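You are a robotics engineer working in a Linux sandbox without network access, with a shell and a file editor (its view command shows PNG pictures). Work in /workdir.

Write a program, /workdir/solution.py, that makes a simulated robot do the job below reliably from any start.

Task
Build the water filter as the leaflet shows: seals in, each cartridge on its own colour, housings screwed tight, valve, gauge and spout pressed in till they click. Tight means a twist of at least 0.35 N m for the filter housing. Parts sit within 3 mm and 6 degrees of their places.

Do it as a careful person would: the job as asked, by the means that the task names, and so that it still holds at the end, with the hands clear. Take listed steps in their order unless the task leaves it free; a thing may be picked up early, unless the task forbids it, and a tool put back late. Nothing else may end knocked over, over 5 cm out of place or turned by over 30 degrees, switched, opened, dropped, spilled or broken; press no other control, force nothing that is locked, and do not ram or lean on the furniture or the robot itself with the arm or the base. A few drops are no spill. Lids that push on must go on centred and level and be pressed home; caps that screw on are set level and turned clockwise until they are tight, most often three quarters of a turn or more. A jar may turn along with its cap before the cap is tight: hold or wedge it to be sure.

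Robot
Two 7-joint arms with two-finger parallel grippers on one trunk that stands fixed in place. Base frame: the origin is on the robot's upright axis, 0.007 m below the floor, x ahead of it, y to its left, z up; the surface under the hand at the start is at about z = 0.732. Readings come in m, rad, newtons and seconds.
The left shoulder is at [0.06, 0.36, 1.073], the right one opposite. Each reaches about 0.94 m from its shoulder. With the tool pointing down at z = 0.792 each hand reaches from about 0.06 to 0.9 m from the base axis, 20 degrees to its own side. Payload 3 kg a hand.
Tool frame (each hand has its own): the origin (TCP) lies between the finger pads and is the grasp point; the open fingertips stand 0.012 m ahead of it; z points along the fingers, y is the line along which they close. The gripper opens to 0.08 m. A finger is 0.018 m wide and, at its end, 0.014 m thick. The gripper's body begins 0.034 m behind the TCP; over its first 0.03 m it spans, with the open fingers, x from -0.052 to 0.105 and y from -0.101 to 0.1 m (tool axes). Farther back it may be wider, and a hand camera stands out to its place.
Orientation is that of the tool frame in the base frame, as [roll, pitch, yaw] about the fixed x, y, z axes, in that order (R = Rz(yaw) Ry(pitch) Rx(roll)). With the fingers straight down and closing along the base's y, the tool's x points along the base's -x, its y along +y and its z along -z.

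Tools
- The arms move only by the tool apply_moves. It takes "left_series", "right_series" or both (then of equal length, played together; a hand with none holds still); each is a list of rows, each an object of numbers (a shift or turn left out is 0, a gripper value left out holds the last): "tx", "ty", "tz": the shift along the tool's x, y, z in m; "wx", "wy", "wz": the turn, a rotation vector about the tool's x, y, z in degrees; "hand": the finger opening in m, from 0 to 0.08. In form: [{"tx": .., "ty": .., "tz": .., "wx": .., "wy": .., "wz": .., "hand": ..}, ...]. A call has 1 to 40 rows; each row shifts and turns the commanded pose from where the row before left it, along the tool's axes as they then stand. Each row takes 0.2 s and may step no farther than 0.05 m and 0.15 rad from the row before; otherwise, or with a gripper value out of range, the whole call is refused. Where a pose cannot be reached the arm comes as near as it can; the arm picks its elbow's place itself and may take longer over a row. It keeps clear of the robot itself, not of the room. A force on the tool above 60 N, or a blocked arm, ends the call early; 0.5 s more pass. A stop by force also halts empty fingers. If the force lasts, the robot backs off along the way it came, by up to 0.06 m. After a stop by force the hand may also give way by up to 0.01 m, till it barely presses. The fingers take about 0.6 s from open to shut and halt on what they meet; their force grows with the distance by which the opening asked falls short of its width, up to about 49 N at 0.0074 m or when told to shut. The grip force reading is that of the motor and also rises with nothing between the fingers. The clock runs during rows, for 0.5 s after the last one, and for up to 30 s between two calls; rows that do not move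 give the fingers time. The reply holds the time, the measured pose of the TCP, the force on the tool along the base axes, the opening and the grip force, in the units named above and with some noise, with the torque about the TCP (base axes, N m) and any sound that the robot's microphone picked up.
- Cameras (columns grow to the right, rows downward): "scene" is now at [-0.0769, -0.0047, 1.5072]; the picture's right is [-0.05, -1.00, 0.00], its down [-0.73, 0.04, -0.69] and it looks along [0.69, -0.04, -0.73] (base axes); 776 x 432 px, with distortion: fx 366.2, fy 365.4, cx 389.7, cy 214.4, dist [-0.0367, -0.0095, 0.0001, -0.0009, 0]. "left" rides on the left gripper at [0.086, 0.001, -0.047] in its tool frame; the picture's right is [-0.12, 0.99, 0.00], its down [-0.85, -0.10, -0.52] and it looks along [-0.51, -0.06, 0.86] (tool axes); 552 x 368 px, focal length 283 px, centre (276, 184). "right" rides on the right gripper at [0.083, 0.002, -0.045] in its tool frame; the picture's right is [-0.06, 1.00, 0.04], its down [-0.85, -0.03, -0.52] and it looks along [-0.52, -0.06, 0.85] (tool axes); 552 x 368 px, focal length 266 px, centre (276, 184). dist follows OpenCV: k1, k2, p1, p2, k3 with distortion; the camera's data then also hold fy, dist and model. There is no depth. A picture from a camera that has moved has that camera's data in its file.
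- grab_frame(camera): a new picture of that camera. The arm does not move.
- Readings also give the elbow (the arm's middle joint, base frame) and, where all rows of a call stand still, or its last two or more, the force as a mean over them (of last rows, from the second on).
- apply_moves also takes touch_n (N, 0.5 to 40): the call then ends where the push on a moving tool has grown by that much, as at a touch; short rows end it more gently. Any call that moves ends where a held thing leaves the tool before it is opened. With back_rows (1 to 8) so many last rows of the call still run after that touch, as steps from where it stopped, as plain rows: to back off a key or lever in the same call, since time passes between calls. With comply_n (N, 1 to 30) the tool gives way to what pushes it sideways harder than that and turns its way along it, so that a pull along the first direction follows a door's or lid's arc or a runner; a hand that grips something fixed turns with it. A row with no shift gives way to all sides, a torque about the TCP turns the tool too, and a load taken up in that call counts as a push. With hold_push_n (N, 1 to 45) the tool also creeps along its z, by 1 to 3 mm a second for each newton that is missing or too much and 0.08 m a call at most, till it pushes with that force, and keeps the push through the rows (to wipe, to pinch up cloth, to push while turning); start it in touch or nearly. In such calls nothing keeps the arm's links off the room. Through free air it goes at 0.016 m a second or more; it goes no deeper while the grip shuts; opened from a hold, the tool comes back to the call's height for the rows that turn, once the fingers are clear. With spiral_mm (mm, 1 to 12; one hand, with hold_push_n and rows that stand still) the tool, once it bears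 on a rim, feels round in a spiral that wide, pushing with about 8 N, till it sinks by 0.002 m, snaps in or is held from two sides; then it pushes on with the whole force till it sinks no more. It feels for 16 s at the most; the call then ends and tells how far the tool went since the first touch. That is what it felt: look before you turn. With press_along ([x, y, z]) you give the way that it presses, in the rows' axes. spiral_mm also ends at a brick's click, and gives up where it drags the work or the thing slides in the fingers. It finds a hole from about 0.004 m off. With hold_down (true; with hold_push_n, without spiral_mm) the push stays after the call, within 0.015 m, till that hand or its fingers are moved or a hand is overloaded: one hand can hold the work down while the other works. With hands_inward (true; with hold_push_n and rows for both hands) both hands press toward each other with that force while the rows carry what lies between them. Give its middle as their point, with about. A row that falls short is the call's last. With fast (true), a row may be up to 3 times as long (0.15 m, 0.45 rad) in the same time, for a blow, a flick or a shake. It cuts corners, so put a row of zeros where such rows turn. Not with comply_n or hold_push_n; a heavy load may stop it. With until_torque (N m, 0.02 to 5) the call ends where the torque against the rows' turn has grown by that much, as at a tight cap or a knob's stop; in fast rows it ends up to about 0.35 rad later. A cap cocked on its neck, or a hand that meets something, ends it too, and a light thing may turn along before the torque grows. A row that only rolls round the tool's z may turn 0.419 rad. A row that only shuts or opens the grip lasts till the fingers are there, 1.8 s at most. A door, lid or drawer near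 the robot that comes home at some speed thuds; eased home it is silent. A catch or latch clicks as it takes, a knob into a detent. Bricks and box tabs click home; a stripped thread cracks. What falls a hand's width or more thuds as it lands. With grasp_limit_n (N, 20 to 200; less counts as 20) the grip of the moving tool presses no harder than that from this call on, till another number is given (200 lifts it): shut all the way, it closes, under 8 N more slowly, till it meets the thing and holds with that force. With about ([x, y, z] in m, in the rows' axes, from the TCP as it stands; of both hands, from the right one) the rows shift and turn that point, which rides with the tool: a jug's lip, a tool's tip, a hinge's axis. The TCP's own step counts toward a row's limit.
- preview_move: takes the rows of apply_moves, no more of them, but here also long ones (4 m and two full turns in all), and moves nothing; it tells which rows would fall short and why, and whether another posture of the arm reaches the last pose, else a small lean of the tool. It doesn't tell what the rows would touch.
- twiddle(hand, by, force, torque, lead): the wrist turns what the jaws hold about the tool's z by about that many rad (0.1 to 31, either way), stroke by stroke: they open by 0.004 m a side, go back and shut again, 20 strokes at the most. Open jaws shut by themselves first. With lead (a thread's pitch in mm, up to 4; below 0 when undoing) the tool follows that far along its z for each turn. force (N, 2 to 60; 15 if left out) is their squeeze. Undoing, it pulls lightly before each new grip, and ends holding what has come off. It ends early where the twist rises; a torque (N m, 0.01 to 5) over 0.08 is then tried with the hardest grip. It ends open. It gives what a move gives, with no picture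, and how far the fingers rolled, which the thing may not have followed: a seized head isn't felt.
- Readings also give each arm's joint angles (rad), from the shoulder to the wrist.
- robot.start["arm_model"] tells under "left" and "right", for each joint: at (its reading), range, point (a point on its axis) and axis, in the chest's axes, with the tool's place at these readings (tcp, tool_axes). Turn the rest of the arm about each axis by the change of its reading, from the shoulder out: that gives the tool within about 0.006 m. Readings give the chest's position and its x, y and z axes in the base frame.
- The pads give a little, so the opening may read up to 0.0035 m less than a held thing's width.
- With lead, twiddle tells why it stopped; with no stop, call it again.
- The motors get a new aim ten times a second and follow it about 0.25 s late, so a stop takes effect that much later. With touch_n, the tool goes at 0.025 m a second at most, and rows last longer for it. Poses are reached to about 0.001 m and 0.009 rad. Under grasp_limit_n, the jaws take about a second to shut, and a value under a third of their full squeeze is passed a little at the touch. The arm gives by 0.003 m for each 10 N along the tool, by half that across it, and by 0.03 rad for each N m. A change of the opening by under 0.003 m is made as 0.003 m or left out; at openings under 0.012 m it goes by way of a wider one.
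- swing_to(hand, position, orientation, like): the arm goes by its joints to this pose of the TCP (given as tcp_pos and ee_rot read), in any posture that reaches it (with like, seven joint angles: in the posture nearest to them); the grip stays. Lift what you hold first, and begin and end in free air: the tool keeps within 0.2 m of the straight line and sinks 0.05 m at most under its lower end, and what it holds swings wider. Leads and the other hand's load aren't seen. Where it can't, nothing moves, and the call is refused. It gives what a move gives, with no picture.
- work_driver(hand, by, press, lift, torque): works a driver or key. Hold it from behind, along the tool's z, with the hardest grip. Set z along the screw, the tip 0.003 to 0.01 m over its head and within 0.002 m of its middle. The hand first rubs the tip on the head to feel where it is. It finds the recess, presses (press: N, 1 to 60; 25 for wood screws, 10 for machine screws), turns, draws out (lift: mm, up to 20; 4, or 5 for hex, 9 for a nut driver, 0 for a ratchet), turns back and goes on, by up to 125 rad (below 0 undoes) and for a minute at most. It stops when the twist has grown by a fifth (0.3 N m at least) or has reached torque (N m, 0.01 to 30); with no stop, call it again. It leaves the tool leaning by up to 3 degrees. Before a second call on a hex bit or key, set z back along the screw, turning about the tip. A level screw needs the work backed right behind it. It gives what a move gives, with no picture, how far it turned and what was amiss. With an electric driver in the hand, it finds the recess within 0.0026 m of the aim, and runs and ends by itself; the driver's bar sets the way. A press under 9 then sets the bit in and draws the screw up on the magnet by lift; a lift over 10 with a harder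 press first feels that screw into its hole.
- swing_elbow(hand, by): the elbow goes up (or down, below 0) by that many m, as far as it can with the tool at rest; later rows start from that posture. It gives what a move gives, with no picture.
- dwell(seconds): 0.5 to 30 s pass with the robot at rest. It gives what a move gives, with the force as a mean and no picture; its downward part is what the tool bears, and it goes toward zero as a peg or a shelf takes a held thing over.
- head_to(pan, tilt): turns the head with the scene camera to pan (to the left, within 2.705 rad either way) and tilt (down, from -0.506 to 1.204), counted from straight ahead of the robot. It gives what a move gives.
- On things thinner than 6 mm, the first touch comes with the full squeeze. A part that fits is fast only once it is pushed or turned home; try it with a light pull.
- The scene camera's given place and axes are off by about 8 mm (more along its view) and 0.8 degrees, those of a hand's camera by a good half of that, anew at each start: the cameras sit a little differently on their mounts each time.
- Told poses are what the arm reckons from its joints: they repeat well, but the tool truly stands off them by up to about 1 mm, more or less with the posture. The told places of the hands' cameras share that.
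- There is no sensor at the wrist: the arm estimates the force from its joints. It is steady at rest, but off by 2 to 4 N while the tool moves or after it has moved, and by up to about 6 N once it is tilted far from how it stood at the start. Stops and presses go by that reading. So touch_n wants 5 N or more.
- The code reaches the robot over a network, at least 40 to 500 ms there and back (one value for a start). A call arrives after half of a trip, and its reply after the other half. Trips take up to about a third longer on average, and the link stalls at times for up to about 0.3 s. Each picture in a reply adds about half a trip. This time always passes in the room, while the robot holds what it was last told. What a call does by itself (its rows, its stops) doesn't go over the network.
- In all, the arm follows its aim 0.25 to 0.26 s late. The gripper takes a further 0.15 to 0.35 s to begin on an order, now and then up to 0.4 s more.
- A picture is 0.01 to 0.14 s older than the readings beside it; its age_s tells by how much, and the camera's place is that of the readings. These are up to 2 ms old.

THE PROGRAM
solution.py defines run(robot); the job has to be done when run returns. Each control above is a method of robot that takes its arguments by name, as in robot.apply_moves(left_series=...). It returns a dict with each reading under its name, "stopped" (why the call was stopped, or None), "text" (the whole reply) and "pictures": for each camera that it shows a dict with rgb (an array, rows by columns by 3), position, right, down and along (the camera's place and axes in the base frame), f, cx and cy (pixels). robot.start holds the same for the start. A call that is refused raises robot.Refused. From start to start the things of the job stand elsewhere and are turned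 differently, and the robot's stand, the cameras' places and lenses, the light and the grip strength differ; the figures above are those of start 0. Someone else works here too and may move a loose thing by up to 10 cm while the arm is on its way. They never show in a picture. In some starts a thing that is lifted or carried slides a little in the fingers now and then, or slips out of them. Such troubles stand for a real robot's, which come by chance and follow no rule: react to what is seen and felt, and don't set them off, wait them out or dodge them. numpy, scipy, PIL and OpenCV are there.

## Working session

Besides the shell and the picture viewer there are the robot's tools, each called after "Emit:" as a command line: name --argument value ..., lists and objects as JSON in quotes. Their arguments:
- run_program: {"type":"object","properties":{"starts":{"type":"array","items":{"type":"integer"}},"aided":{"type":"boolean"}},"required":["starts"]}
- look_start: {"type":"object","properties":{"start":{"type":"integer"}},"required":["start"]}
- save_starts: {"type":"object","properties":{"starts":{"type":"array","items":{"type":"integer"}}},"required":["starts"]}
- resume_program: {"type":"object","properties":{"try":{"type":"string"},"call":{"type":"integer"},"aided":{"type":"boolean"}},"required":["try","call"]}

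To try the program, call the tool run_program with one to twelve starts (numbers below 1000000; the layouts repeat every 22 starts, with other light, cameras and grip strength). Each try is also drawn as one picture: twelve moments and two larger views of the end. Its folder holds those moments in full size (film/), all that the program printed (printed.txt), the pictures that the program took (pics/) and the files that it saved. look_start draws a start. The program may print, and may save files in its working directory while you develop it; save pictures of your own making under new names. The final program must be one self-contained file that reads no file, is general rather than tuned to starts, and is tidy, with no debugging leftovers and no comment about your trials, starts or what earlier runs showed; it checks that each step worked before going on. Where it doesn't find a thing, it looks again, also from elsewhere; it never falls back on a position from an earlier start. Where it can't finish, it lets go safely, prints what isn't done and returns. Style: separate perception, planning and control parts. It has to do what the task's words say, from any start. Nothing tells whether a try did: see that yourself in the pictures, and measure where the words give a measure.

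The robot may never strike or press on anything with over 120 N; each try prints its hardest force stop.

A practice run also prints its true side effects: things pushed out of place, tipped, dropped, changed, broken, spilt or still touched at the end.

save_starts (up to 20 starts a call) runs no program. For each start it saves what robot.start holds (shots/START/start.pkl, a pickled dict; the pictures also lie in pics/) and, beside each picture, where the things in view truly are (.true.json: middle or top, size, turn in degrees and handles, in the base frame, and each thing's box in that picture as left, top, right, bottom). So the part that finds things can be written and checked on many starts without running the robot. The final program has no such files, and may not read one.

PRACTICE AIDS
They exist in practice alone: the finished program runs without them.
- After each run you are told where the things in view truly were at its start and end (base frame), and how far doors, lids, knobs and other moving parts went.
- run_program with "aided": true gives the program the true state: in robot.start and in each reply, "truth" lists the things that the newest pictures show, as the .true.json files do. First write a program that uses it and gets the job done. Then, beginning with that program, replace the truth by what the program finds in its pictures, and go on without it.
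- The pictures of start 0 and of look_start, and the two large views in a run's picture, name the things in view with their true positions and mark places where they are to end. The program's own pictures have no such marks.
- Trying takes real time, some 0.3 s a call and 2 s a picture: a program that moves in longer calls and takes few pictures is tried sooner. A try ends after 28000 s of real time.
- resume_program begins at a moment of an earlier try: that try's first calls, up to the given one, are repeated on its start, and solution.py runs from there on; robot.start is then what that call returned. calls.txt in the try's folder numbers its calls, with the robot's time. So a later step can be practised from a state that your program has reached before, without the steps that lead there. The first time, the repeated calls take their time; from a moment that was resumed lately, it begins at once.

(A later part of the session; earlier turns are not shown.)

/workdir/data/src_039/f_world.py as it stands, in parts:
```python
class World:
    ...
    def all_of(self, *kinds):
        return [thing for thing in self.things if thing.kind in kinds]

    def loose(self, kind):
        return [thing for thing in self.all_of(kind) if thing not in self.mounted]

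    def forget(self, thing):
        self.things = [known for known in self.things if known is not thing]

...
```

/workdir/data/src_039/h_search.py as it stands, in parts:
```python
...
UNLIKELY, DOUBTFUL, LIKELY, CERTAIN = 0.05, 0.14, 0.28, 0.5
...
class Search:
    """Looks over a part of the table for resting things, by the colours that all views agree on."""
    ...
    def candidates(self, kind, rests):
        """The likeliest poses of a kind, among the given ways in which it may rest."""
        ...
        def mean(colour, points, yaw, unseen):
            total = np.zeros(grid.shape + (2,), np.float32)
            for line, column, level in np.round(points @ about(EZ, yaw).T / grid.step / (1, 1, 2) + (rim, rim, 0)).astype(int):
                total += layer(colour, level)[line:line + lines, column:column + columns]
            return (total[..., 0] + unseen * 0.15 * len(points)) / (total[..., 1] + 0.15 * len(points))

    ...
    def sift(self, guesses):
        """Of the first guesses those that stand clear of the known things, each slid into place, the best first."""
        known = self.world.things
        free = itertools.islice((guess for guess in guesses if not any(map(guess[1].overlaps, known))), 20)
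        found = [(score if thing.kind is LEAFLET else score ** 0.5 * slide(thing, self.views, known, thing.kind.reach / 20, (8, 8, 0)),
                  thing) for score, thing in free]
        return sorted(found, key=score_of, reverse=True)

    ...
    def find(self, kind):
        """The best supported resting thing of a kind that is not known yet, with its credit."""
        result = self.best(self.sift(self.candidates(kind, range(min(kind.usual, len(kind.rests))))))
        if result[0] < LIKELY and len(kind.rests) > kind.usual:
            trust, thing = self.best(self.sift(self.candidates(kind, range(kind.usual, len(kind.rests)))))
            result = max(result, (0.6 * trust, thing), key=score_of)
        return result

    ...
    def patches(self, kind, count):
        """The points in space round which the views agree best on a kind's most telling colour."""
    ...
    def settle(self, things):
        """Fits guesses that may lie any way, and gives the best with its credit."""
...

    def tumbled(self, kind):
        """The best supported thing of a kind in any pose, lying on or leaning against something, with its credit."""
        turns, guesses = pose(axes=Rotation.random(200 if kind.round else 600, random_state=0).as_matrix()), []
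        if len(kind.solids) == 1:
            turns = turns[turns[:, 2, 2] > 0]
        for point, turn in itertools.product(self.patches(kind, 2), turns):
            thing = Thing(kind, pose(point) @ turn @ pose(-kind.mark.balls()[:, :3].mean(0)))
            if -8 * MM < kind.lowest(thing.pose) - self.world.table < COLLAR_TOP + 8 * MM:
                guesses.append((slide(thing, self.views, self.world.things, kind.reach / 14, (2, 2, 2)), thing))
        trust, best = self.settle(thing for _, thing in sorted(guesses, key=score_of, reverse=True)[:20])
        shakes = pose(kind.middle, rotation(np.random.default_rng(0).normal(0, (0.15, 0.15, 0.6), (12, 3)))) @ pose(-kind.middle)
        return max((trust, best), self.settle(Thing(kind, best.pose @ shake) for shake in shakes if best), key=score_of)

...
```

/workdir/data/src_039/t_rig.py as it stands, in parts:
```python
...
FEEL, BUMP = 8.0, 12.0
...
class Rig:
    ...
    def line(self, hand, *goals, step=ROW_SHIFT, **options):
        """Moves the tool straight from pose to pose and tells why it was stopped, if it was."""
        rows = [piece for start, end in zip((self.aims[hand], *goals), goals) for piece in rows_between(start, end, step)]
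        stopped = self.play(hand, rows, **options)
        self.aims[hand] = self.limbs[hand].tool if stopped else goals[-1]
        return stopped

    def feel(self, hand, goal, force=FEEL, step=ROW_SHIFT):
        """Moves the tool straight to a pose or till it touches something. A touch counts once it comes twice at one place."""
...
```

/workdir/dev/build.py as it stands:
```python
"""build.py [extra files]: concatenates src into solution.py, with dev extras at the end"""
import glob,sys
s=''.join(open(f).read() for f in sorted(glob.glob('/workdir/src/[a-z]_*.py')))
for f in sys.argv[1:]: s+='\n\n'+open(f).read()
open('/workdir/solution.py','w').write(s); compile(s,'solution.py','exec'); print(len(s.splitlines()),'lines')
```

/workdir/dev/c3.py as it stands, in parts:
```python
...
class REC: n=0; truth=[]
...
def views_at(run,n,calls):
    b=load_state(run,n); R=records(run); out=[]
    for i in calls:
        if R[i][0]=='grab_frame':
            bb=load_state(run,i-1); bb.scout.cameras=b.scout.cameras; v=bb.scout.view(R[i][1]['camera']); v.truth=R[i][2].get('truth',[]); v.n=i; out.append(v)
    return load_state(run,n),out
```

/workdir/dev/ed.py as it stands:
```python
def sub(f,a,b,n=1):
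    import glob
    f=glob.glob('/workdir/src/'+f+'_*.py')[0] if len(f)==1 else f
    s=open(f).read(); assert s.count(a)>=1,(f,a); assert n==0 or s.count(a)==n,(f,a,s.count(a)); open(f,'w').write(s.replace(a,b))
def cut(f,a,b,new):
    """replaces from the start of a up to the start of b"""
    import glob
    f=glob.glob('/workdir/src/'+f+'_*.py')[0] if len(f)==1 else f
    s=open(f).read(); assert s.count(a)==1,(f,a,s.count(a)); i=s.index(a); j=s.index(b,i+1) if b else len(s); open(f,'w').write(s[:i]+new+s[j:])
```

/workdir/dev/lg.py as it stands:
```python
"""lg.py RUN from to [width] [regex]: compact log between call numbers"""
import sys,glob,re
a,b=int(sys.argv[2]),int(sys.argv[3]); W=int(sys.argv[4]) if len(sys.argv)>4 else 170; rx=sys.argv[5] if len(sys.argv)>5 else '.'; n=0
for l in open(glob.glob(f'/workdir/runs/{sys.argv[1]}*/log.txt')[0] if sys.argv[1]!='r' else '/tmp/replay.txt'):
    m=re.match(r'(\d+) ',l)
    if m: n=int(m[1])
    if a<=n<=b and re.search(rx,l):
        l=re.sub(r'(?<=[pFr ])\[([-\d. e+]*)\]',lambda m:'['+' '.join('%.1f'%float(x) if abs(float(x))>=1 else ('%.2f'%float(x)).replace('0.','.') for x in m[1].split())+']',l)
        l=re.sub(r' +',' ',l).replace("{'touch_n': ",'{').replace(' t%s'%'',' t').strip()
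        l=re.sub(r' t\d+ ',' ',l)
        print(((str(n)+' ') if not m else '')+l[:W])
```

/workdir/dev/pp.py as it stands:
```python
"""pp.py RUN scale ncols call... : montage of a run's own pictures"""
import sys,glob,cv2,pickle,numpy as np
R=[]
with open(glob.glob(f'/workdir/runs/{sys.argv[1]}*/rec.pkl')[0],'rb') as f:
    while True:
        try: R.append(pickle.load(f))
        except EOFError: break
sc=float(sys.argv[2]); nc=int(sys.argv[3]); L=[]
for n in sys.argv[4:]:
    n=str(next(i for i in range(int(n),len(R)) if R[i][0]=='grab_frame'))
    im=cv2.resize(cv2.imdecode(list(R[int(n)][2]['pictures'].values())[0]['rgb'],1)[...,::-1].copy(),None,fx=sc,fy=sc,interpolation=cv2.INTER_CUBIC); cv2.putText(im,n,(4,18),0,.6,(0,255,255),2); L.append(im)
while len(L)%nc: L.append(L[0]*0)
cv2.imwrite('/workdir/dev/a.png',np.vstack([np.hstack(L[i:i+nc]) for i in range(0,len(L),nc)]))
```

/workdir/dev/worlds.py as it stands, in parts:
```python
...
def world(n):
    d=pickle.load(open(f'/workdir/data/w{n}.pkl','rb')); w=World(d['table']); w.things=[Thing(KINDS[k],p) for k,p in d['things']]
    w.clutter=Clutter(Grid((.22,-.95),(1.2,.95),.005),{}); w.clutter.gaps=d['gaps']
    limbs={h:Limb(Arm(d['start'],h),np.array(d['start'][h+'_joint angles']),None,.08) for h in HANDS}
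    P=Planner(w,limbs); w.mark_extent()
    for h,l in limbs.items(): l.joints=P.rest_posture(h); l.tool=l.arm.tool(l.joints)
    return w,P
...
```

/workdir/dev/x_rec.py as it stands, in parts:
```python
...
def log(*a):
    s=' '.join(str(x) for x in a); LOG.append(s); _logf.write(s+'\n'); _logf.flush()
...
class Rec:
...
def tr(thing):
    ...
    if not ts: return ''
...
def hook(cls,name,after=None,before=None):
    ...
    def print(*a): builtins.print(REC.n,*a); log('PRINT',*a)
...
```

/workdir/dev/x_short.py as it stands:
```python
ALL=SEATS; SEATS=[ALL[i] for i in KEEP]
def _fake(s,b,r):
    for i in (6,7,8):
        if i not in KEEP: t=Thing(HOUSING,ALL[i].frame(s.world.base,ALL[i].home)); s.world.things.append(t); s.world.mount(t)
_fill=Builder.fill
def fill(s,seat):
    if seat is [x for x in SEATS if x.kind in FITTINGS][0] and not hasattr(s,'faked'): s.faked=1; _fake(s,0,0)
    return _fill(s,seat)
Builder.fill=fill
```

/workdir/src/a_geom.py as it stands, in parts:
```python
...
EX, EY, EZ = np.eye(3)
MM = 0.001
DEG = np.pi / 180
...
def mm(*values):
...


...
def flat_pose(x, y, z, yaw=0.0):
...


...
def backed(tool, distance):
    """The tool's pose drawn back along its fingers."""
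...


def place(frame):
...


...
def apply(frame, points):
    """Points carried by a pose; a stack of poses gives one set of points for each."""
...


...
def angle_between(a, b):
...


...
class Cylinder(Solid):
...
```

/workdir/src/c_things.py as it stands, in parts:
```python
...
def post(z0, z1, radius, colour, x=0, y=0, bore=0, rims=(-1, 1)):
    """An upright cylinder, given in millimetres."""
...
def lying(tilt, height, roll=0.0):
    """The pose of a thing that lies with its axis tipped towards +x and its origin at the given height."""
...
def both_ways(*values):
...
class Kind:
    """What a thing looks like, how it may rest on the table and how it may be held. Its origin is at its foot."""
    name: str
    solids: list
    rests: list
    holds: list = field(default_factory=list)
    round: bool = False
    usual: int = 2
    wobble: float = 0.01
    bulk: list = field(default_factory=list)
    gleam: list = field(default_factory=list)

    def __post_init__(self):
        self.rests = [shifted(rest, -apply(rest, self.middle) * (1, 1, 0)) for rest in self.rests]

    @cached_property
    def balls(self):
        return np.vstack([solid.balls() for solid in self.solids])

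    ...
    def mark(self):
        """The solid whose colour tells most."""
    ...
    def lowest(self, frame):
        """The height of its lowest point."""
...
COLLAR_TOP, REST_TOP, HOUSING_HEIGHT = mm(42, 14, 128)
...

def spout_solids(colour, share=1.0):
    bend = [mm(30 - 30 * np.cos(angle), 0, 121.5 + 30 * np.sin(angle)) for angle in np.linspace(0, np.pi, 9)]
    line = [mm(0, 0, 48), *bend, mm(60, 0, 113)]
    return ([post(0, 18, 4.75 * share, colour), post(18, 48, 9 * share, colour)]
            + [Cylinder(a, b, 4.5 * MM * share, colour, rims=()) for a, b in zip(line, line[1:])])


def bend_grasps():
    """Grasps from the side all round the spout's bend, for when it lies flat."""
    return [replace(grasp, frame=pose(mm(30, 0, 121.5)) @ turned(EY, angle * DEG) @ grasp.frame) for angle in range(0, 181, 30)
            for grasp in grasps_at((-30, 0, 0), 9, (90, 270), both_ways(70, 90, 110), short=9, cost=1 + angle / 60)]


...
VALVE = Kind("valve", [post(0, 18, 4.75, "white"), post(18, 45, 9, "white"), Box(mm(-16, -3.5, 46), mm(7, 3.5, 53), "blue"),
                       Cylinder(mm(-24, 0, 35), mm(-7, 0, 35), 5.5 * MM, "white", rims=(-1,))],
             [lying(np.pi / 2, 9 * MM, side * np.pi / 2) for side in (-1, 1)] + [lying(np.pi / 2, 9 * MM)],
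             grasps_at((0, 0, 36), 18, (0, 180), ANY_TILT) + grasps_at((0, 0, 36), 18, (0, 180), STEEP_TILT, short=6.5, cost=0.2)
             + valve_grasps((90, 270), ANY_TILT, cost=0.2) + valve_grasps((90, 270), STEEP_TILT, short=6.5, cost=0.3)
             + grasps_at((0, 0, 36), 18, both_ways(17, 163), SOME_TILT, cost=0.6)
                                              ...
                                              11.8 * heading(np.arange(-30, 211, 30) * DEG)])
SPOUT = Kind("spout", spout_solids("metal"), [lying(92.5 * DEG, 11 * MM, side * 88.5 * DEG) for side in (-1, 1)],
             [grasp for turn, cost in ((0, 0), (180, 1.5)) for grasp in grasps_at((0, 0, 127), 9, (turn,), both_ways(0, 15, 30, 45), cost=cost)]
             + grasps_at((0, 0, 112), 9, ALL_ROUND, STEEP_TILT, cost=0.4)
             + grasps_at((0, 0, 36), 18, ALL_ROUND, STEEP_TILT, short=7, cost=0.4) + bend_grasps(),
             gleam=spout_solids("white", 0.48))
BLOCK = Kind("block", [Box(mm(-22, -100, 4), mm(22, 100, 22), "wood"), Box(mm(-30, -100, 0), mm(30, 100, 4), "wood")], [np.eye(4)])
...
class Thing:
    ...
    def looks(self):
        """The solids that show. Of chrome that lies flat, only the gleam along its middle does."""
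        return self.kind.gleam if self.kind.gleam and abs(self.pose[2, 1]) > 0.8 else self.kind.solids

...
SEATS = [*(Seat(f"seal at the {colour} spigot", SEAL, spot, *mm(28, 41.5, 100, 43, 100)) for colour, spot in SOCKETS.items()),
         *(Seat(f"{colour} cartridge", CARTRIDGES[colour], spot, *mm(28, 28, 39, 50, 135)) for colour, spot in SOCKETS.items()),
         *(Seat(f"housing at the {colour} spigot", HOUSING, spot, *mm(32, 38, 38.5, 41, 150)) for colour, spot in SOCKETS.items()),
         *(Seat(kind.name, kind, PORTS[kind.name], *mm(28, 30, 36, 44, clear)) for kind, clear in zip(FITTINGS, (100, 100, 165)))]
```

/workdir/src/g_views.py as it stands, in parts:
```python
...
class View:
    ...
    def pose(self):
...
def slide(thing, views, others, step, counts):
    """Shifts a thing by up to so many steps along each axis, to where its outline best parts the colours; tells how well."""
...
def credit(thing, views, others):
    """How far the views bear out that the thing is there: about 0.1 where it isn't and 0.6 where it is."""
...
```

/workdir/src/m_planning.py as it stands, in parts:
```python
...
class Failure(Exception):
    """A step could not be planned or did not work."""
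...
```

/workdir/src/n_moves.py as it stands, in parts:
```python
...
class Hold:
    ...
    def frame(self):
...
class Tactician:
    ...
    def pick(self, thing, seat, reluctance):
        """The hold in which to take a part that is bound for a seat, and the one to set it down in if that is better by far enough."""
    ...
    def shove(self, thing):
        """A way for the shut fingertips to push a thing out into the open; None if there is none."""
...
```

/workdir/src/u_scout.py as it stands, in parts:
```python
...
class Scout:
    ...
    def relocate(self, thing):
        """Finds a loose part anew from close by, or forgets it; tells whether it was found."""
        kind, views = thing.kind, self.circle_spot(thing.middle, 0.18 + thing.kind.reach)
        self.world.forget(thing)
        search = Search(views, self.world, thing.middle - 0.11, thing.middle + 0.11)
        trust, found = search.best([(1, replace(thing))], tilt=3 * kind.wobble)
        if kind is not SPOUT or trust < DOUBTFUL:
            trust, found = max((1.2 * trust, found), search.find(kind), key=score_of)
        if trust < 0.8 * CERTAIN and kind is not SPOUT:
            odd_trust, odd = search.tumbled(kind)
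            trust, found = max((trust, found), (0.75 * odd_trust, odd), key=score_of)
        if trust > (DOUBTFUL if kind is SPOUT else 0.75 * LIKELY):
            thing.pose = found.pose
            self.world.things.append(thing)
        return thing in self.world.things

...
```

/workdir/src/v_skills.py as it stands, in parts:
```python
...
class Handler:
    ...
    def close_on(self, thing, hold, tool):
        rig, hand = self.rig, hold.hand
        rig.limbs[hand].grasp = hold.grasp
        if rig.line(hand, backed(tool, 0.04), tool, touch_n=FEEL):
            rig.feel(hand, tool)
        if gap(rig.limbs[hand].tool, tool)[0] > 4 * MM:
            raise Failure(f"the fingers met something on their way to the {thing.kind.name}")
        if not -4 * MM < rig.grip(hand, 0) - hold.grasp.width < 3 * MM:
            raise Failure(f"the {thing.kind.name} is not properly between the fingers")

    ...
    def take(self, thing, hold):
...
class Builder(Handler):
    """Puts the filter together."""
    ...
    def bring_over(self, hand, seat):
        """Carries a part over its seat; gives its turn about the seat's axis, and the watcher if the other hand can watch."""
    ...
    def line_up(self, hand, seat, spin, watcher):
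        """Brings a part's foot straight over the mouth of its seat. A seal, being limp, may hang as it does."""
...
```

```bash
cd /workdir && python dev/lg.py 039_start11 400 410 220 | grep -v "pic" | cut -c1-220; python dev/lg.py 039_start11 410 460 200 'PRINT|=====|in_seat|relocate|pick|left the'| cut -c1-190 | head -5; echo; python dev/lg.py 039_start14 512 527 200 | grep -v "pic" | cut -c1-190;  python dev/lg.py 039_start14 528 600 200 'PRINT|=====|in_seat|relocate|pick|left the'| cut -c1-190 | head
```

```text
400 refresh base moved [-.50 -.18 .00] 0.1deg sup 0.79 like 0.75 TE [.01 .36 1.1] yaw -11.0 tilt 0
401 l grip 66 p[533.9 95.1 865.4] F[-1.1 .40 -1.5] T[-0.05 0.05 0.06] w65.8
402 l rows2 p[534.9 95.9 925.1] F[-.40 1.1 -2.5] T[-0.18 0.07 -0.06] w65.8
404 l swing p[556.0 106.1 958.2] F[-.70 1.2 -1.5] T[-0.37 0.08 -0.13] w65.8 q[0.02 0.31 0.41 1.97 0.1 1.13 1.26]
405 refresh base moved [-.15 .26 .00] 0.2deg sup 0.77 like 0.80 TE [.16 .10 1.1] yaw -12.0 tilt 0
405 refresh housing moved [-.18 .36 -1.8] 0.4deg sup 0.59 like 0.95 [-.40 22.3 30.2] r[-.02 .33 -89.5] TE [-.16 -.59 2.2] yaw 149.0 tilt 0
405 ===== housing at the white spigot
406 r grip 80 p[601.0 -70.3 887.5] F[-.20 -1.1 1.6] T[-0.04 -0.21 -0.2 ] w80.0
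407 l swing p[299.4 499.4 1156.9] F[-.30 1.4 -1.2] T[-0.18 0.05 -0.15] w65.8 q[-0.28 -0.94 -0.18 2.62 -0.14 1.46 0.83]
408 r swing p[601.4 -81.9 787.2] F[-1.9 2.4 1.6] T[-0.15 -0.32 0.11] w80.0 q[0.33 1.22 0.17 0.88 0.01 1.88 0.11]
409 refresh housing moved [-1.6 -.52 .00] 1.5deg sup 0.15 like 0.05 TE [-57.1 -40.7 .70] yaw 110.0 tilt 90
409 PRINT housing at the white spigot: the housing is not where it was
410 r swing p[573.7 -361.0 1110.2] F[-.10 1.5 1.6] T[-0.04 -0.13 -0.15] w80.0 q[ 0.01 0.14 0.02 1.75 -0.07 1.67 -0.12]
453 in_seat 0.01 [-87.2 19.2 38.0] r[-7.5 -5.0 -1.3] TE [89.4 -24.2 -4.9] yaw 149.0 tilt 0
460 relocate housing moved [-.39 .80 .00] 0.0deg TE [-.28 -.05 .40] yaw 175.0 tilt 0

512 r rows2 p[537.7 -184.0 809.1] F[-.90 -.20 .00] T[ 0.19 -0.05 0.11] w41.0
513 r swing p[549.9 -173.2 875.4] F[-1.1 -.10 -.60] T[ 0.09 -0.12 0.05] w41.0 q[ 0.18 0.22 0.15 2.46 -0.42 0.24 -2.37]
515 r swing p[535.0 -255.5 852.6] F[-.70 .40 -.10] T[ 0.01 -0.02 0.07] w41.0 q[ 0.09 0.22 0.1 2.46 0.68 0.47 -1.41]
517 r swing p[511.1 -163.8 868.8] F[.10 .80 .80] T[-0.05 -0.04 0. ] w41.0 q[ 0.26 0.18 0.14 2.46 -0.07 0.45 1.39]
518 found valve 0.48 [545.9 -181.8 743.8]
518 found valve 0.48 [545.9 -181.8 743.7]
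518 relocate valve moved [-1.8 -.39 .00] 0.1deg TE [.22 -.03 -.80] yaw -81.0 tilt 90
519 l grip 47 p[299.8 500.3 1174.4] F[.30 .70 1.0] T[-0.02 -0.17 -0.15] w47.2
520 r swing p[299.8 -500.4 1175.0] F[1.5 .40 1.3] T[0.07 0.21 0.03] w41.0 q[-0.26 -0.93 -0.18 2.56 -0.15 1.5 0.84]
521 l swing p[535.7 366.0 1173.3] F[.30 -.60 -.10] T[ 0.07 -0.11 -0.25] w47.2 q[ 0.31 -0.36 -0.21 2.22 -0.34 1.16 1.18]
522 l swing p[631.6 26.2 1059.5] F[-.20 1.2 3.5] T[-0.15 0. -0.23] w47.2 q[ 0.75 0.24 -0.17 1.88 -0.45 0.81 1.4 ]
523 l swing p[511.8 -188.5 805.3] F[1.0 2.0 2.1] T[-0.17 0.14 -0.3 ] w47.2 q[ 1.05 0.8 -0.15 1.66 -0.52 0.56 1.54]
524 refresh valve moved [-1.6 -.05 .00] 0.5deg sup 0.55 like 0.78 TE [1.8 .03 -.80] yaw -81.0 tilt 90
525 l rows2 {8.0} p[535.3 -184.0 749.8] F[.60 .70 3.8] T[-0.06 0.08 -0.09] w47.2
526 l grip 0 p[535.2 -184.0 749.9] F[.70 .70 3.9] T[-0.08 0.06 -0.09] w0.0
526 PRINT valve: the valve is not properly between the fingers
527 l rows2 p[510.6 -187.8 804.3] F[2.6 .30 1.3] T[-0.02 0.31 -0.08] w0.0
567 in_seat 0.02 [-115.4 -40.8 28.9] r[2.1 -9.0 178.7] TE [23.0 -229.0 -46.8] yaw -88.0 tilt 90
567 ===== valve
574 relocate valve moved [-.33 -.31 .00] 0.5deg TE [-.05 -.23 -.70] yaw -88.0 tilt 90
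574 pick ['left tilt 66 w33 cost 7.5', None]
```

```bash
cd /workdir && python - <<'EOF'
exec(open('/workdir/dev/ed.py').read())
sub('v','''        if rig.line(hand, backed(tool, 0.04), tool, touch_n=FEEL):
            rig.feel(hand, tool)''','''        if rig.line(hand, *(backed(tool, distance) for distance in mm(40, 6, 4, 2, 0)), touch_n=FEEL):
            rig.feel(hand, tool, step=2 * MM)''')
EOF
grep -h -B2 "passed its limit" runs/033_start23/log.txt runs/033_start25/log.txt runs/034_start16/log.txt | cut -c1-200; cd dev;  python pp.py 039_start12 0.9 3 1067 1069 1071 1136 1138 1140
```

```text
592 r grip 0  t1276 p[ 542.8 -123.8  731.9] F[-1.4  0.8 -1.2] T[-0.08 -0.08 -0.22] w31.8 
593 r rows5  t1277 p[ 542.7 -124.   802. ] F[-0.7  0.  -2.3] T[-0.09  0.1  -0.25] w31.8 
594 r swing  t1282 p[464.5 -44.1 819.7] F[-1.9 -2.6  0.4] T[ 0.25 -0.15 -0.27] w31.8 ['stopped (right hand): F passed its limit at 60 N (the readings are from after the stop); the commanded pose is no
PRINT valve: the right arm was stopped on its way: stopped (right hand): the force on the tool passed its limit at 60 N (the readings are from after the stop); the commanded pose is now the measured o
--
116 r rows9  t265 p[ 606.9 -237.4  786.9] F[-11.9  -4.3  51.5] T[0.97 0.83 0.37] w22.3 
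117 r rows13  t269 p[ 605.5 -236.3  792.8] F[-1.7 -0.3  1.4] T[ 0.01 -0.13  0.08] w21.6 
118 r rows10  t272 p[ 607.1 -237.1  787.5] F[-1.1  0.3  6.3] T[ 0.03 -0.1   0.28] w21.6 ['stopped in row 10 (right hand): F passed its limit at 61 N (the readings are from after the stop); the command
--
307 r grip 22  t607 p[ 732.6 -286.4  779.9] F[1.8 4.3 2.2] T[-0.3   0.16  0.12] w22.4 
308 r rows13  t610 p[ 731.7 -286.3  779.1] F[0.7 3.8 0.7] T[-0.1  -0.16  0.24] w22.6 
309 r rows13 {'touch_n': 40} t614 p[ 734.9 -288.5  762. ] F[-2.7  3.3  2.5] T[-0.38  0.06  0.33] w21.3 ['stopped in row 13 (right hand): F passed its limit at 66 N (the readings are from after the sto
```

View /workdir/dev/a.png

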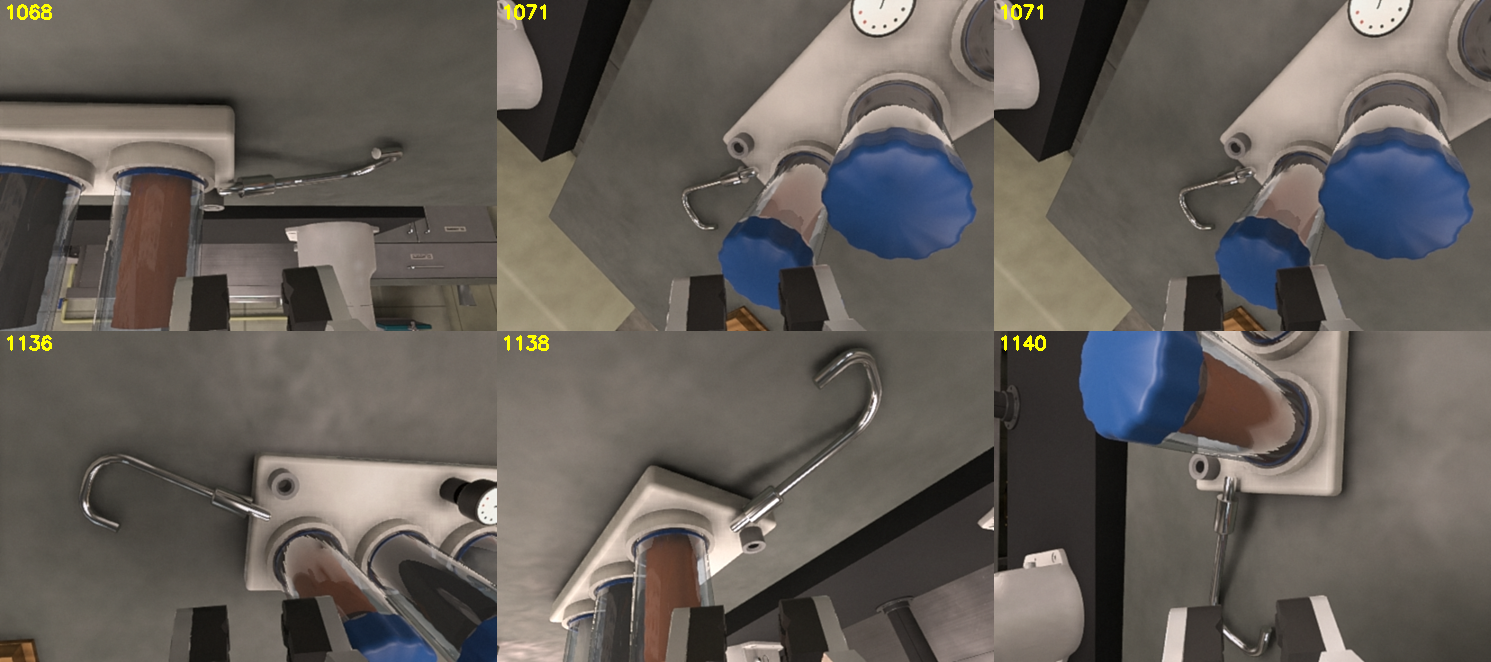

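```bash
cd /workdir && python - <<'EOF'
exec(open('/workdir/dev/ed.py').read())
sub('c','''SPOUT = Kind("spout", spout_solids("metal"), [lying(92.5 * DEG, 11 * MM, side * 88.5 * DEG) for side in (-1, 1)],
''','''SPOUT = Kind("spout", spout_solids("metal"),
             [lying(tilt * DEG, height * MM, side * roll * DEG) for tilt, height, roll in
              ((92.5, 11, 88.5), (101.5, 37, 87), (80, 5, 90), (92.5, 33, 88.5), (92.5, 11, 113), (101.5, 37, 113)) for side in (-1, 1)],
''')
EOF
cd dev; cat > /tmp/t1.py <<'EOF'
exec(open('/workdir/dev/c3.py').read())
import time
print([round(SPOUT.lowest(r)*1e3,1) for r in SPOUT.rests],[round(apply(r,mm(60,0,113))[2]*1e3) for r in SPOUT.rests])
for n in (1057,1071,1140,1064,1087,720,963):
    b,V=views_at('039_start12',n-1,range(n-6,n+1)); V=V[-3:]; w=b.world; REC.truth=[t for v in V for t in v.truth]
    for t in w.all_of(SPOUT): w.forget(t)
    c=np.mean([place(v.pose)+v.pose[:3,2]*(w.table-v.pose[2,3])/v.pose[2,2] for v in V],0)
    t0=time.time(); S=Search(V,w,c-.15,c+.15); G=S.sift(S.candidates(SPOUT,range(2,12))); out=[]
    for s,t in G[:8]:
        r=S.settle([t]); out.append((r[0],'%.2f %.2f %s tilt %.0f'%(s,r[0],tr(t),angle_between(t.pose[:3,2],EZ)/DEG)))
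    print(n,'t%.0f'%(time.time()-t0),*[o[1] for o in sorted(out)[::-1][:3]],sep='\n   ')
EOF
OMP_NUM_THREADS=1 python /tmp/t1.py
```

```text
[np.float64(-1.1), np.float64(-1.1), np.float64(0.6), np.float64(0.6), np.float64(-0.7), np.float64(-0.7), np.float64(20.9), np.float64(20.9), np.float64(-0.1), np.float64(-0.1), np.float64(6.9), np.float64(6.9)] [5, 5, 11, 11, 25, 25, 27, 27, 29, 29, 37, 37]
1057
   t2
   0.12 0.43 TE [-0.12  5.27  0.1 ] yaw -20.0 tilt 102 tilt 102
   0.10 0.30 TE [-2.55 -0.84 -1.37] yaw -20.0 tilt 102 tilt 102
   0.08 0.25 TE [ 5.24 -1.16  6.44] yaw -20.0 tilt 102 tilt 93
1071
   t2
   0.07 0.22 TE [-1.9   0.87 -2.63] yaw -20.0 tilt 102 tilt 103
   0.07 0.09 TE [ 49.73 -13.72 -10.29] yaw -20.0 tilt 102 tilt 102
   0.05 0.05 TE [-55.6  -35.89 -13.32] yaw -20.0 tilt 102 tilt 94
1140
   t2
   0.04 0.07 TE [ -2.82 -38.95 -10.19] yaw -20.0 tilt 102 tilt 89
   0.03 0.05 TE [-114.8   -97.73   -1.57] yaw -20.0 tilt 102 tilt 99
   0.03 0.01 TE [75.88 23.45 -0.96] yaw -20.0 tilt 102 tilt 80
1064
   t2
   0.05 0.08 TE [295.65 192.73  -2.14] yaw -20.0 tilt 102 tilt 88
   0.06 0.07 TE [308.51  61.64   1.53] yaw -20.0 tilt 102 tilt 76
   0.06 0.07 TE [336.91 166.28   0.73] yaw -20.0 tilt 102 tilt 87
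1087
   t2
   0.06 0.09 TE [-227.63 -624.82   -5.52] yaw -20.0 tilt 102 tilt 85
   0.06 0.07 TE [-226.03 -620.59    0.82] yaw -20.0 tilt 102 tilt 96
   0.07 0.06 TE [-337.86 -665.83   -5.86] yaw -20.0 tilt 102 tilt 100
720
   t2
   0.05 0.15 TE [-10.16 -26.33 -15.27] yaw -28.0 tilt 93 tilt 94
   0.11 0.00 TE [-112.77  -59.38  -13.92] yaw -28.0 tilt 93 tilt 88
   0.08 0.00 TE [-56.5  -62.11 -10.86] yaw -28.0 tilt 93 tilt 108
963
   t2
   0.05 0.08 TE [156.99  81.2  -11.83] yaw 154.0 tilt 93 tilt 91
   0.05 0.07 TE [-139.12  -82.31  -22.67] yaw 154.0 tilt 93 tilt 87
   0.06 0.04 TE [ 16.71  23.88 -10.07] yaw 154.0 tilt 93 tilt 87
```

```bash
cd /workdir && python - <<'EOF'
exec(open('/workdir/dev/ed.py').read())
sub('c','(101.5, 37, 113)','(104, 37, 113)')
cut('h','''    def tumbled(self, kind):''','''        shakes = pose(''','''    def scattered(self, kind):
        """Guesses at a thing that lies any way round the patches of its colour, each slid into place, the best first."""
        turns, guesses = pose(axes=Rotation.random(200 if kind.round else 600, random_state=0).as_matrix()), []
        if len(kind.solids) == 1:
            turns = turns[turns[:, 2, 2] > 0]
        for point, turn in itertools.product(self.patches(kind, 2), turns):
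            thing = Thing(kind, pose(point) @ turn @ pose(-kind.mark.balls()[:, :3].mean(0)))
            if -8 * MM < kind.lowest(thing.pose) - self.world.table < COLLAR_TOP + 8 * MM:
                guesses.append((slide(thing, self.views, self.world.things, kind.reach / 14, (2, 2, 2)), thing))
        return sorted(guesses, key=score_of, reverse=True)

    def tumbled(self, kind):
        """The best supported thing of a kind in any pose, lying on or leaning against something, with its credit."""
        guesses = self.sift(self.candidates(kind, range(kind.usual, len(kind.rests)))) if kind is SPOUT else self.scattered(kind)
        trust, best = self.settle(thing for _, thing in guesses[:20])
''')
cut('u','''        search = Search(views, self.world, thing.middle - 0.11''','''        if trust > (DOUBTFUL if kind is SPOUT''','''        reach, enough = (0.16, DOUBTFUL) if kind is SPOUT else (0.11, 0.8 * CERTAIN)
        search = Search(views, self.world, thing.middle - reach, thing.middle + reach)
        trust, found = search.best([(1, replace(thing))], tilt=3 * kind.wobble)
        if kind is not SPOUT or trust < enough:
            trust, found = max((1.2 * trust, found), search.find(kind), key=score_of)
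            if trust < max(enough, LIKELY):
                odd_trust, odd = search.tumbled(kind)
                trust, found = max((trust, found), (0.75 * odd_trust, odd), key=score_of)
''')
EOF
cd dev; cat > /tmp/t1.py <<'EOF'
exec(open('/workdir/dev/c3.py').read())
import time
for n,p in ((1057,(430,-250)),(1071,(490,-290)),(1064,(200,-350)),(712,(393,-185)),(811,(374,-175)),(955,(367,-153))):
    b,V=views_at('039_start12',n-1,range(n-8,n+1)); V=V[-3:]; w=b.world; REC.truth=[t for v in V for t in v.truth]
    for t in w.all_of(SPOUT): w.forget(t)
    b.scout.circle_spot=lambda *a:V; t=Thing(SPOUT,flat_pose(*mm(*p),w.table,0.)@SPOUT.rests[0]); t0=time.time()
    ok=b.scout.relocate(t); print(n,ok,'%.2f'%credit(t,V,w.things),tr(t),'tilt %.0f'%(angle_between(t.pose[:3,2],EZ)/DEG),'t%.0f'%(time.time()-t0))
    if ok:
        print('    ',[h and '%s tilt %.0f w%.0f cost %.1f %s y%s'%(h.hand,h.grasp.tilt/DEG,h.grasp.width*1e3,h.cost,place(h.grasp.frame)*1e3,h.grasp.frame[:3,1]) for h in b.tactician.pick(t,SEATS[-1],0)])
EOF
OMP_NUM_THREADS=1 python /tmp/t1.py
```

```text
1057 True 0.30 TE [-1.94  3.21 -2.67] yaw -20.0 tilt 102 tilt 103 t10
     ['right tilt 90 w9 cost 8.7 [  4.02   9.   136.5 ] y[-0.87  0.    0.5 ]', None]
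1071 True 0.22 TE [-2.57  1.16 -3.67] yaw -20.0 tilt 102 tilt 103 t9
     ['right tilt 90 w9 cost 8.8 [  0.    9.  121.5] y[-1.  0.  0.]', None]
1064 True 0.27 TE [ 66.21  -6.97 -12.19] yaw -20.0 tilt 102 tilt 94 t6
     ['right tilt 66 w18 cost 1.8 [ 0.  7. 36.] y[ 1. -0.  0.]', 'right tilt 66 w18 cost 12.6 [ 0.  7. 36.] y[ 1. -0.  0.]']
712 True 0.22 TE [-3.55  1.29 -0.17] yaw -28.0 tilt 93 tilt 93 t9
     ['right tilt 90 w9 cost 9.4 [  4.02   9.   136.5 ] y[-0.87  0.    0.5 ]', None]
811 True 0.33 TE [-1.01 -2.31 -0.17] yaw 28.0 tilt 93 tilt 93 t1
     ['right tilt 73 w9 cost 8.7 [  4.02  -9.   136.5 ] y[ 0.87 -0.   -0.5 ]', None]
955 True 0.35 TE [-2.38  1.89 -2.71] yaw 154.0 tilt 93 tilt 93 t8
     ['right tilt 78 w18 cost 2.3 [-0. -7. 36.] y[-1.  0.  0.]', 'right tilt 78 w18 cost 13.3 [-0. -7. 36.] y[-1.  0.  0.]']
```

```bash
cd /workdir && python - <<'EOF'
exec(open('/workdir/dev/ed.py').read())
cut('c','''def spout_solids(''','''def bend_grasps''','''def spout_solids(colour, share=1.0, y=0.0):
    bend = [mm(30 - 30 * np.cos(angle), y, 121.5 + 30 * np.sin(angle)) for angle in np.linspace(0, np.pi, 9)]
    line = [mm(0, y, 48), *bend, mm(60, y, 113)]
    return ([post(0, 18, 4.75 * share, colour, y=y), post(18, 48, 9 * share, colour, y=1.5 * y)]
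            + [Cylinder(a, b, 4.5 * MM * share, colour, rims=()) for a, b in zip(line, line[1:])])


''')
sub('c','''gleam=spout_solids("white", 0.48))''','''gleams=[spout_solids("white", 0.48, y) for y in both_ways(2.7)])''')
sub('c','''    gleam: list = field''','''    gleams: list = field''')
sub('c','''only the gleam along its middle does."""
        return self.kind.gleam if self.kind.gleam and abs(self.pose[2, 1]) > 0.8 else self.kind.solids''','''only the gleam along its top does."""
        up = self.pose[2, 1]
        return self.kind.gleams[int(up > 0)] if self.kind.gleams and abs(up) > 0.8 else self.kind.solids''')
cut('u','''        reach, enough = (0.16''','''                odd_trust, odd = search''','''        reach = max(0.11, 2 * kind.reach * (kind is SPOUT))
        search = Search(views, self.world, thing.middle - reach, thing.middle + reach)
        trust, found = search.best([(1, replace(thing))], tilt=3 * kind.wobble)
        if kind is not SPOUT or trust < DOUBTFUL or thing.pose[2, 2] < 0.9:
            trust, found = max((1.2 * trust, found), search.find(kind), key=score_of)
            if trust < 0.8 * CERTAIN:
''')
sub('u','reach = max(0.11, 2 * kind.reach * (kind is SPOUT))','reach = 0.16 if kind is SPOUT else 0.11')
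EOF
grep -n "gleam" dev/*.py | head -5; cd dev; sed -i 's/    if ok:/    if 0:/' /tmp/t1.py;  OMP_NUM_THREADS=1 python /tmp/t1.py
```

```text
1057 True 0.30 TE [-0.99  2.05  1.67] yaw -20.0 tilt 102 tilt 101 t10
1071 True 0.22 TE [-2.59  1.42 -1.4 ] yaw -20.0 tilt 102 tilt 104 t9
1064 True 0.28 TE [73.64 -4.99 -9.82] yaw -20.0 tilt 102 tilt 91 t6
712 True 0.36 TE [-3.7   2.18 -0.17] yaw -28.0 tilt 93 tilt 92 t7
811 True 0.33 TE [-1.44 -1.59 -0.17] yaw 28.0 tilt 93 tilt 93 t8
955 True 0.25 TE [-0.16  0.67 -0.17] yaw 154.0 tilt 93 tilt 92 t8
```

```bash
cd /workdir && echo "KEEP=(10,11)" > dev/x_keep.py && cat > dev/x_force.py <<'EOF'
_choose=Builder.choose; _forced=set()
def choose(s,seat,rel_):
    thing,hold,detour=_choose(s,seat,rel_)
    if seat not in _forced:
        _forced.add(seat)
        if seat.kind is SPOUT:
            s.take(thing,hold); spin,watcher=s.bring_over(hold.hand,seat); s.line_up(hold.hand,seat,spin,watcher)
        else:
            for t in s.world.loose(VALVE): s.shove(t)
            s.shove(thing)
        raise Failure('forced')
    return thing,hold,detour
Builder.choose=choose
hook(Tactician,'shove',lambda s,b,h,t: h and log('   shove',h.hand,'cost %.1f'%h.cost,'tilt %.0f'%(h.grasp.tilt/DEG),'from',(place(h.frame)-t.middle)*1e3,'by',(place(h.tools[-2])-place(h.tools[1]))*1e3,'at',t.middle*1e3))
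EOF
python dev/lint.py; python dev/build.py dev/x_rec.py dev/x_keep.py dev/x_short.py dev/x_force.py
```

```text
undefined top x
undefined top grasp
undefined top port
undefined top colour
undefined top height
undefined top side
undefined top tilt
undefined top roll
undefined top turn
undefined top cost
undefined top y
unused local local_contour eye
unused local ball_grid ys
unused local ball_grid zs
unused local ball_grid radius
unused local __init__ forearm
unused local grasps_at width
unused local grasps_at short
unused local grasps_at cost
unused local grasps_at play
unused local grasps_at centre
unused local distance points
unused local all_of kinds
unused local forget thing
unused local outline step
unused local fit slope
unused local table_colour points
unused local leaflet_probes up
unused local genexpr side
unused local distance height
unused local distance cells
unused local via_postures line
unused local rest_posture side
unused local __init__ leaving
unused local standing_cost thing
unused local standing_cost skip
unused local overreach frames
unused local overreach shoulders
unused local line step
unused local circle_base points
unused local make_reachable kinds
arity 435 self.limits.mean(1)
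arity 1888 self.standing_cost(base, ways[:, 2:], 6 * MM, 30 * MM, self.world.mounted).mean(1)
arity 1837 self.standing_cost(thing, moved, pressed, 5 * MM).mean(1)
arity 907 self.balanced.mean(-1)
arity 1188 green.reshape(marks.shape[:-1]).mean(-1)
arity 1360 balls[:, 3].mean()
arity 1382 kind.mark.balls()[:, :3].mean(0)
arity 1838 aside.mean(1)
[(668, 144), (1734, 141)]
2885 lines
```

Emit:
run_program --starts '[12,17,4]' --aided true

```text
start 12: the program ran to its end; ended at 702 s after 320 calls; force stops 0; side effects: none; picture: runs/040_start12/film.png
truly, at the start (base frame, m): filter base middle [0.449, -0.042, 0.759], turned -93.0 degrees; red seal middle [0.801, 0.113, 0.75], turned -12.0 degrees; white sediment cartridge middle [0.604, 0.183, 0.784], turned -81.0 degrees; red seal middle [0.762, 0.03, 0.75], turned -13.0 degrees; black carbon cartridge middle [0.771, -0.267, 0.784], turned -88.0 degrees; red seal middle [0.725, -0.038, 0.75], turned 144.0 degrees; orange mineral cartridge middle [0.67, 0.09, 0.784], turned 166.0 degrees; filter housing middle [0.49, -0.325, 0.762], turned -129.0 degrees; filter housing middle [0.672, -0.233, 0.762], turned -170.0 degrees; filter housing middle [0.718, 0.19, 0.798], turned -176.0 degrees; inlet valve middle [0.657, -0.093, 0.741], turned -98.0 degrees; pressure gauge middle [0.557, -0.273, 0.746], turned -140.0 degrees; swan neck spout middle [0.735, -0.445, 0.816], turned -90.0 degrees; cardamom cup middle [0.574, 0.275, 0.751], turned 44.0 degrees; fittings block middle [0.665, -0.414, 0.745], turned -90.0 degrees; mustard seed cup middle [0.608, 0.391, 0.751], turned -73.0 degrees
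truly, at the end (base frame, m): filter base middle [0.449, -0.042, 0.759], turned -93.0 degrees; red seal middle [0.801, 0.113, 0.75], turned -12.0 degrees; white sediment cartridge middle [0.604, 0.183, 0.784], turned -81.0 degrees; red seal middle [0.762, 0.03, 0.75], turned -13.0 degrees; black carbon cartridge middle [0.771, -0.267, 0.784], turned -88.0 degrees; red seal middle [0.725, -0.038, 0.75], turned 144.0 degrees; orange mineral cartridge middle [0.67, 0.09, 0.784], turned 166.0 degrees; filter housing middle [0.49, -0.325, 0.762], turned -129.0 degrees; filter housing middle [0.672, -0.234, 0.762], turned -171.0 degrees; filter housing middle [0.718, 0.19, 0.798], turned -176.0 degrees; inlet valve middle [0.632, -0.086, 0.741], turned -93.0 degrees; pressure gauge middle [0.407, 0.003, 0.784], turned -93.0 degrees; swan neck spout middle [0.398, -0.183, 0.84], turned -92.0 degrees
70 gauge: forced
248 spout: forced
320 The water filter is built.
320 real 751 cpu 179

start 17: the program ran to its end; ended at 1473 s after 628 calls; force stops 0; side effects: none; picture: runs/040_start17/film.png
truly, at the start (base frame, m): filter base middle [0.681, 0.189, 0.752], turned -84.0 degrees; red seal middle [0.786, 0.301, 0.743], turned 29.0 degrees; white sediment cartridge middle [0.825, 0.477, 0.777], turned 7.0 degrees; red seal middle [0.795, 0.223, 0.743], turned 166.0 degrees; black carbon cartridge middle [0.437, 0.286, 0.777], turned -145.0 degrees; red seal middle [0.798, 0.135, 0.743], turned -9.0 degrees; orange mineral cartridge middle [0.616, 0.382, 0.777], turned 32.0 degrees; filter housing middle [0.626, -0.044, 0.755], turned 58.0 degrees; filter housing middle [0.493, 0.114, 0.755], turned 157.0 degrees; filter housing middle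 [0.503, -0.059, 0.755], turned 18.0 degrees; inlet valve middle [0.864, -0.227, 0.735], turned 56.0 degrees; pressure gauge middle [0.789, -0.002, 0.74], turned -56.0 degrees; swan neck spout middle [0.905, -0.093, 0.81], turned -69.0 degrees; cardamom cup middle [0.564, 0.46, 0.744], turned 24.0 degrees; mustard seed cup middle [0.532, 0.549, 0.744], turned -90.0 degrees; chilli cup middle [0.668, 0.496, 0.744], turned 4.0 degrees
truly, at the end (base frame, m): filter base middle [0.68, 0.189, 0.752], turned -85.0 degrees; red seal middle [0.786, 0.301, 0.743], turned 29.0 degrees; white sediment cartridge middle [0.825, 0.477, 0.777], turned 7.0 degrees; red seal middle [0.795, 0.223, 0.743], turned 166.0 degrees; black carbon cartridge middle [0.437, 0.286, 0.777], turned -145.0 degrees; red seal middle [0.798, 0.135, 0.743], turned -9.0 degrees; orange mineral cartridge middle [0.616, 0.382, 0.777], turned 32.0 degrees; filter housing middle [0.626, -0.044, 0.755], turned 58.0 degrees; filter housing middle [0.493, 0.114, 0.755], turned 157.0 degrees; filter housing middle [0.503, -0.059, 0.755], turned 18.0 degrees; inlet valve middle [0.772, -0.259, 0.735], turned 65.0 degrees; pressure gauge middle [0.632, 0.228, 0.777], turned -86.0 degrees; swan neck spout middle [0.648, 0.043, 0.833], turned -86.0 degrees
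67 gauge: forced
231 spout: forced
293 spout: the spout did not click
348 spout: the spout did not click
404 spout: the spout did not click
459 spout: the spout did not click
514 spout: the spout did not click
569 spout: the spout did not click
624 spout: the spout did not click
624 Stopped: the spout could not be fitted.
628 Not done: spout.
628 real 1413 cpu 341

start 4: the program ran to its end; ended at 1367 s after 689 calls; force stops 0; side effects: none; picture: runs/040_start4/film.png
truly, at the start (base frame, m): filter base middle [0.664, -0.159, 0.756], turned -89.0 degrees; red seal middle [0.827, -0.073, 0.747], turned -168.0 degrees; white sediment cartridge middle [0.817, 0.044, 0.781], turned 112.0 degrees; red seal middle [0.815, -0.159, 0.747], turned -1.0 degrees; black carbon cartridge middle [0.721, 0.055, 0.781], turned 33.0 degrees; red seal middle [0.811, -0.243, 0.747], turned 10.0 degrees; orange mineral cartridge middle [0.542, -0.037, 0.781], turned 24.0 degrees; filter housing middle [0.463, -0.413, 0.76], turned -4.0 degrees; filter housing middle [0.762, -0.369, 0.76], turned -107.0 degrees; filter housing middle [0.571, -0.337, 0.76], turned 44.0 degrees; inlet valve middle [0.687, -0.449, 0.739], turned -97.0 degrees; pressure gauge middle [0.509, -0.525, 0.749], turned -114.0 degrees; swan neck spout middle [0.778, -0.575, 0.814], turned -103.0 degrees; cardamom cup middle [0.699, 0.193, 0.748], turned 38.0 degrees
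truly, at the end (base frame, m): filter base middle [0.662, -0.16, 0.756], turned -89.0 degrees; red seal middle [0.827, -0.073, 0.747], turned -168.0 degrees; white sediment cartridge middle [0.817, 0.044, 0.781], turned 112.0 degrees; red seal middle [0.815, -0.159, 0.747], turned -1.0 degrees; black carbon cartridge middle [0.721, 0.055, 0.781], turned 33.0 degrees; red seal middle [0.811, -0.243, 0.747], turned 10.0 degrees; orange mineral cartridge middle [0.542, -0.037, 0.781], turned 24.0 degrees; filter housing middle [0.463, -0.413, 0.76], turned -4.0 degrees; filter housing middle [0.762, -0.369, 0.76], turned -107.0 degrees; filter housing middle [0.571, -0.337, 0.76], turned 44.0 degrees; inlet valve middle [0.722, -0.435, 0.739], turned -80.0 degrees; pressure gauge middle [0.617, -0.118, 0.781], turned -89.0 degrees; swan neck spout middle [0.621, -0.304, 0.837], turned -88.0 degrees
69 gauge: forced
305 spout: forced
366 spout: the spout did not click
420 spout: the spout did not click
473 spout: the spout did not click
527 spout: the spout did not click
580 spout: the spout did not click
633 spout: the spout did not click
686 spout: the spout did not click
686 Stopped: the spout could not be fitted.
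689 Not done: spout.
689 real 1425 cpu 404
```

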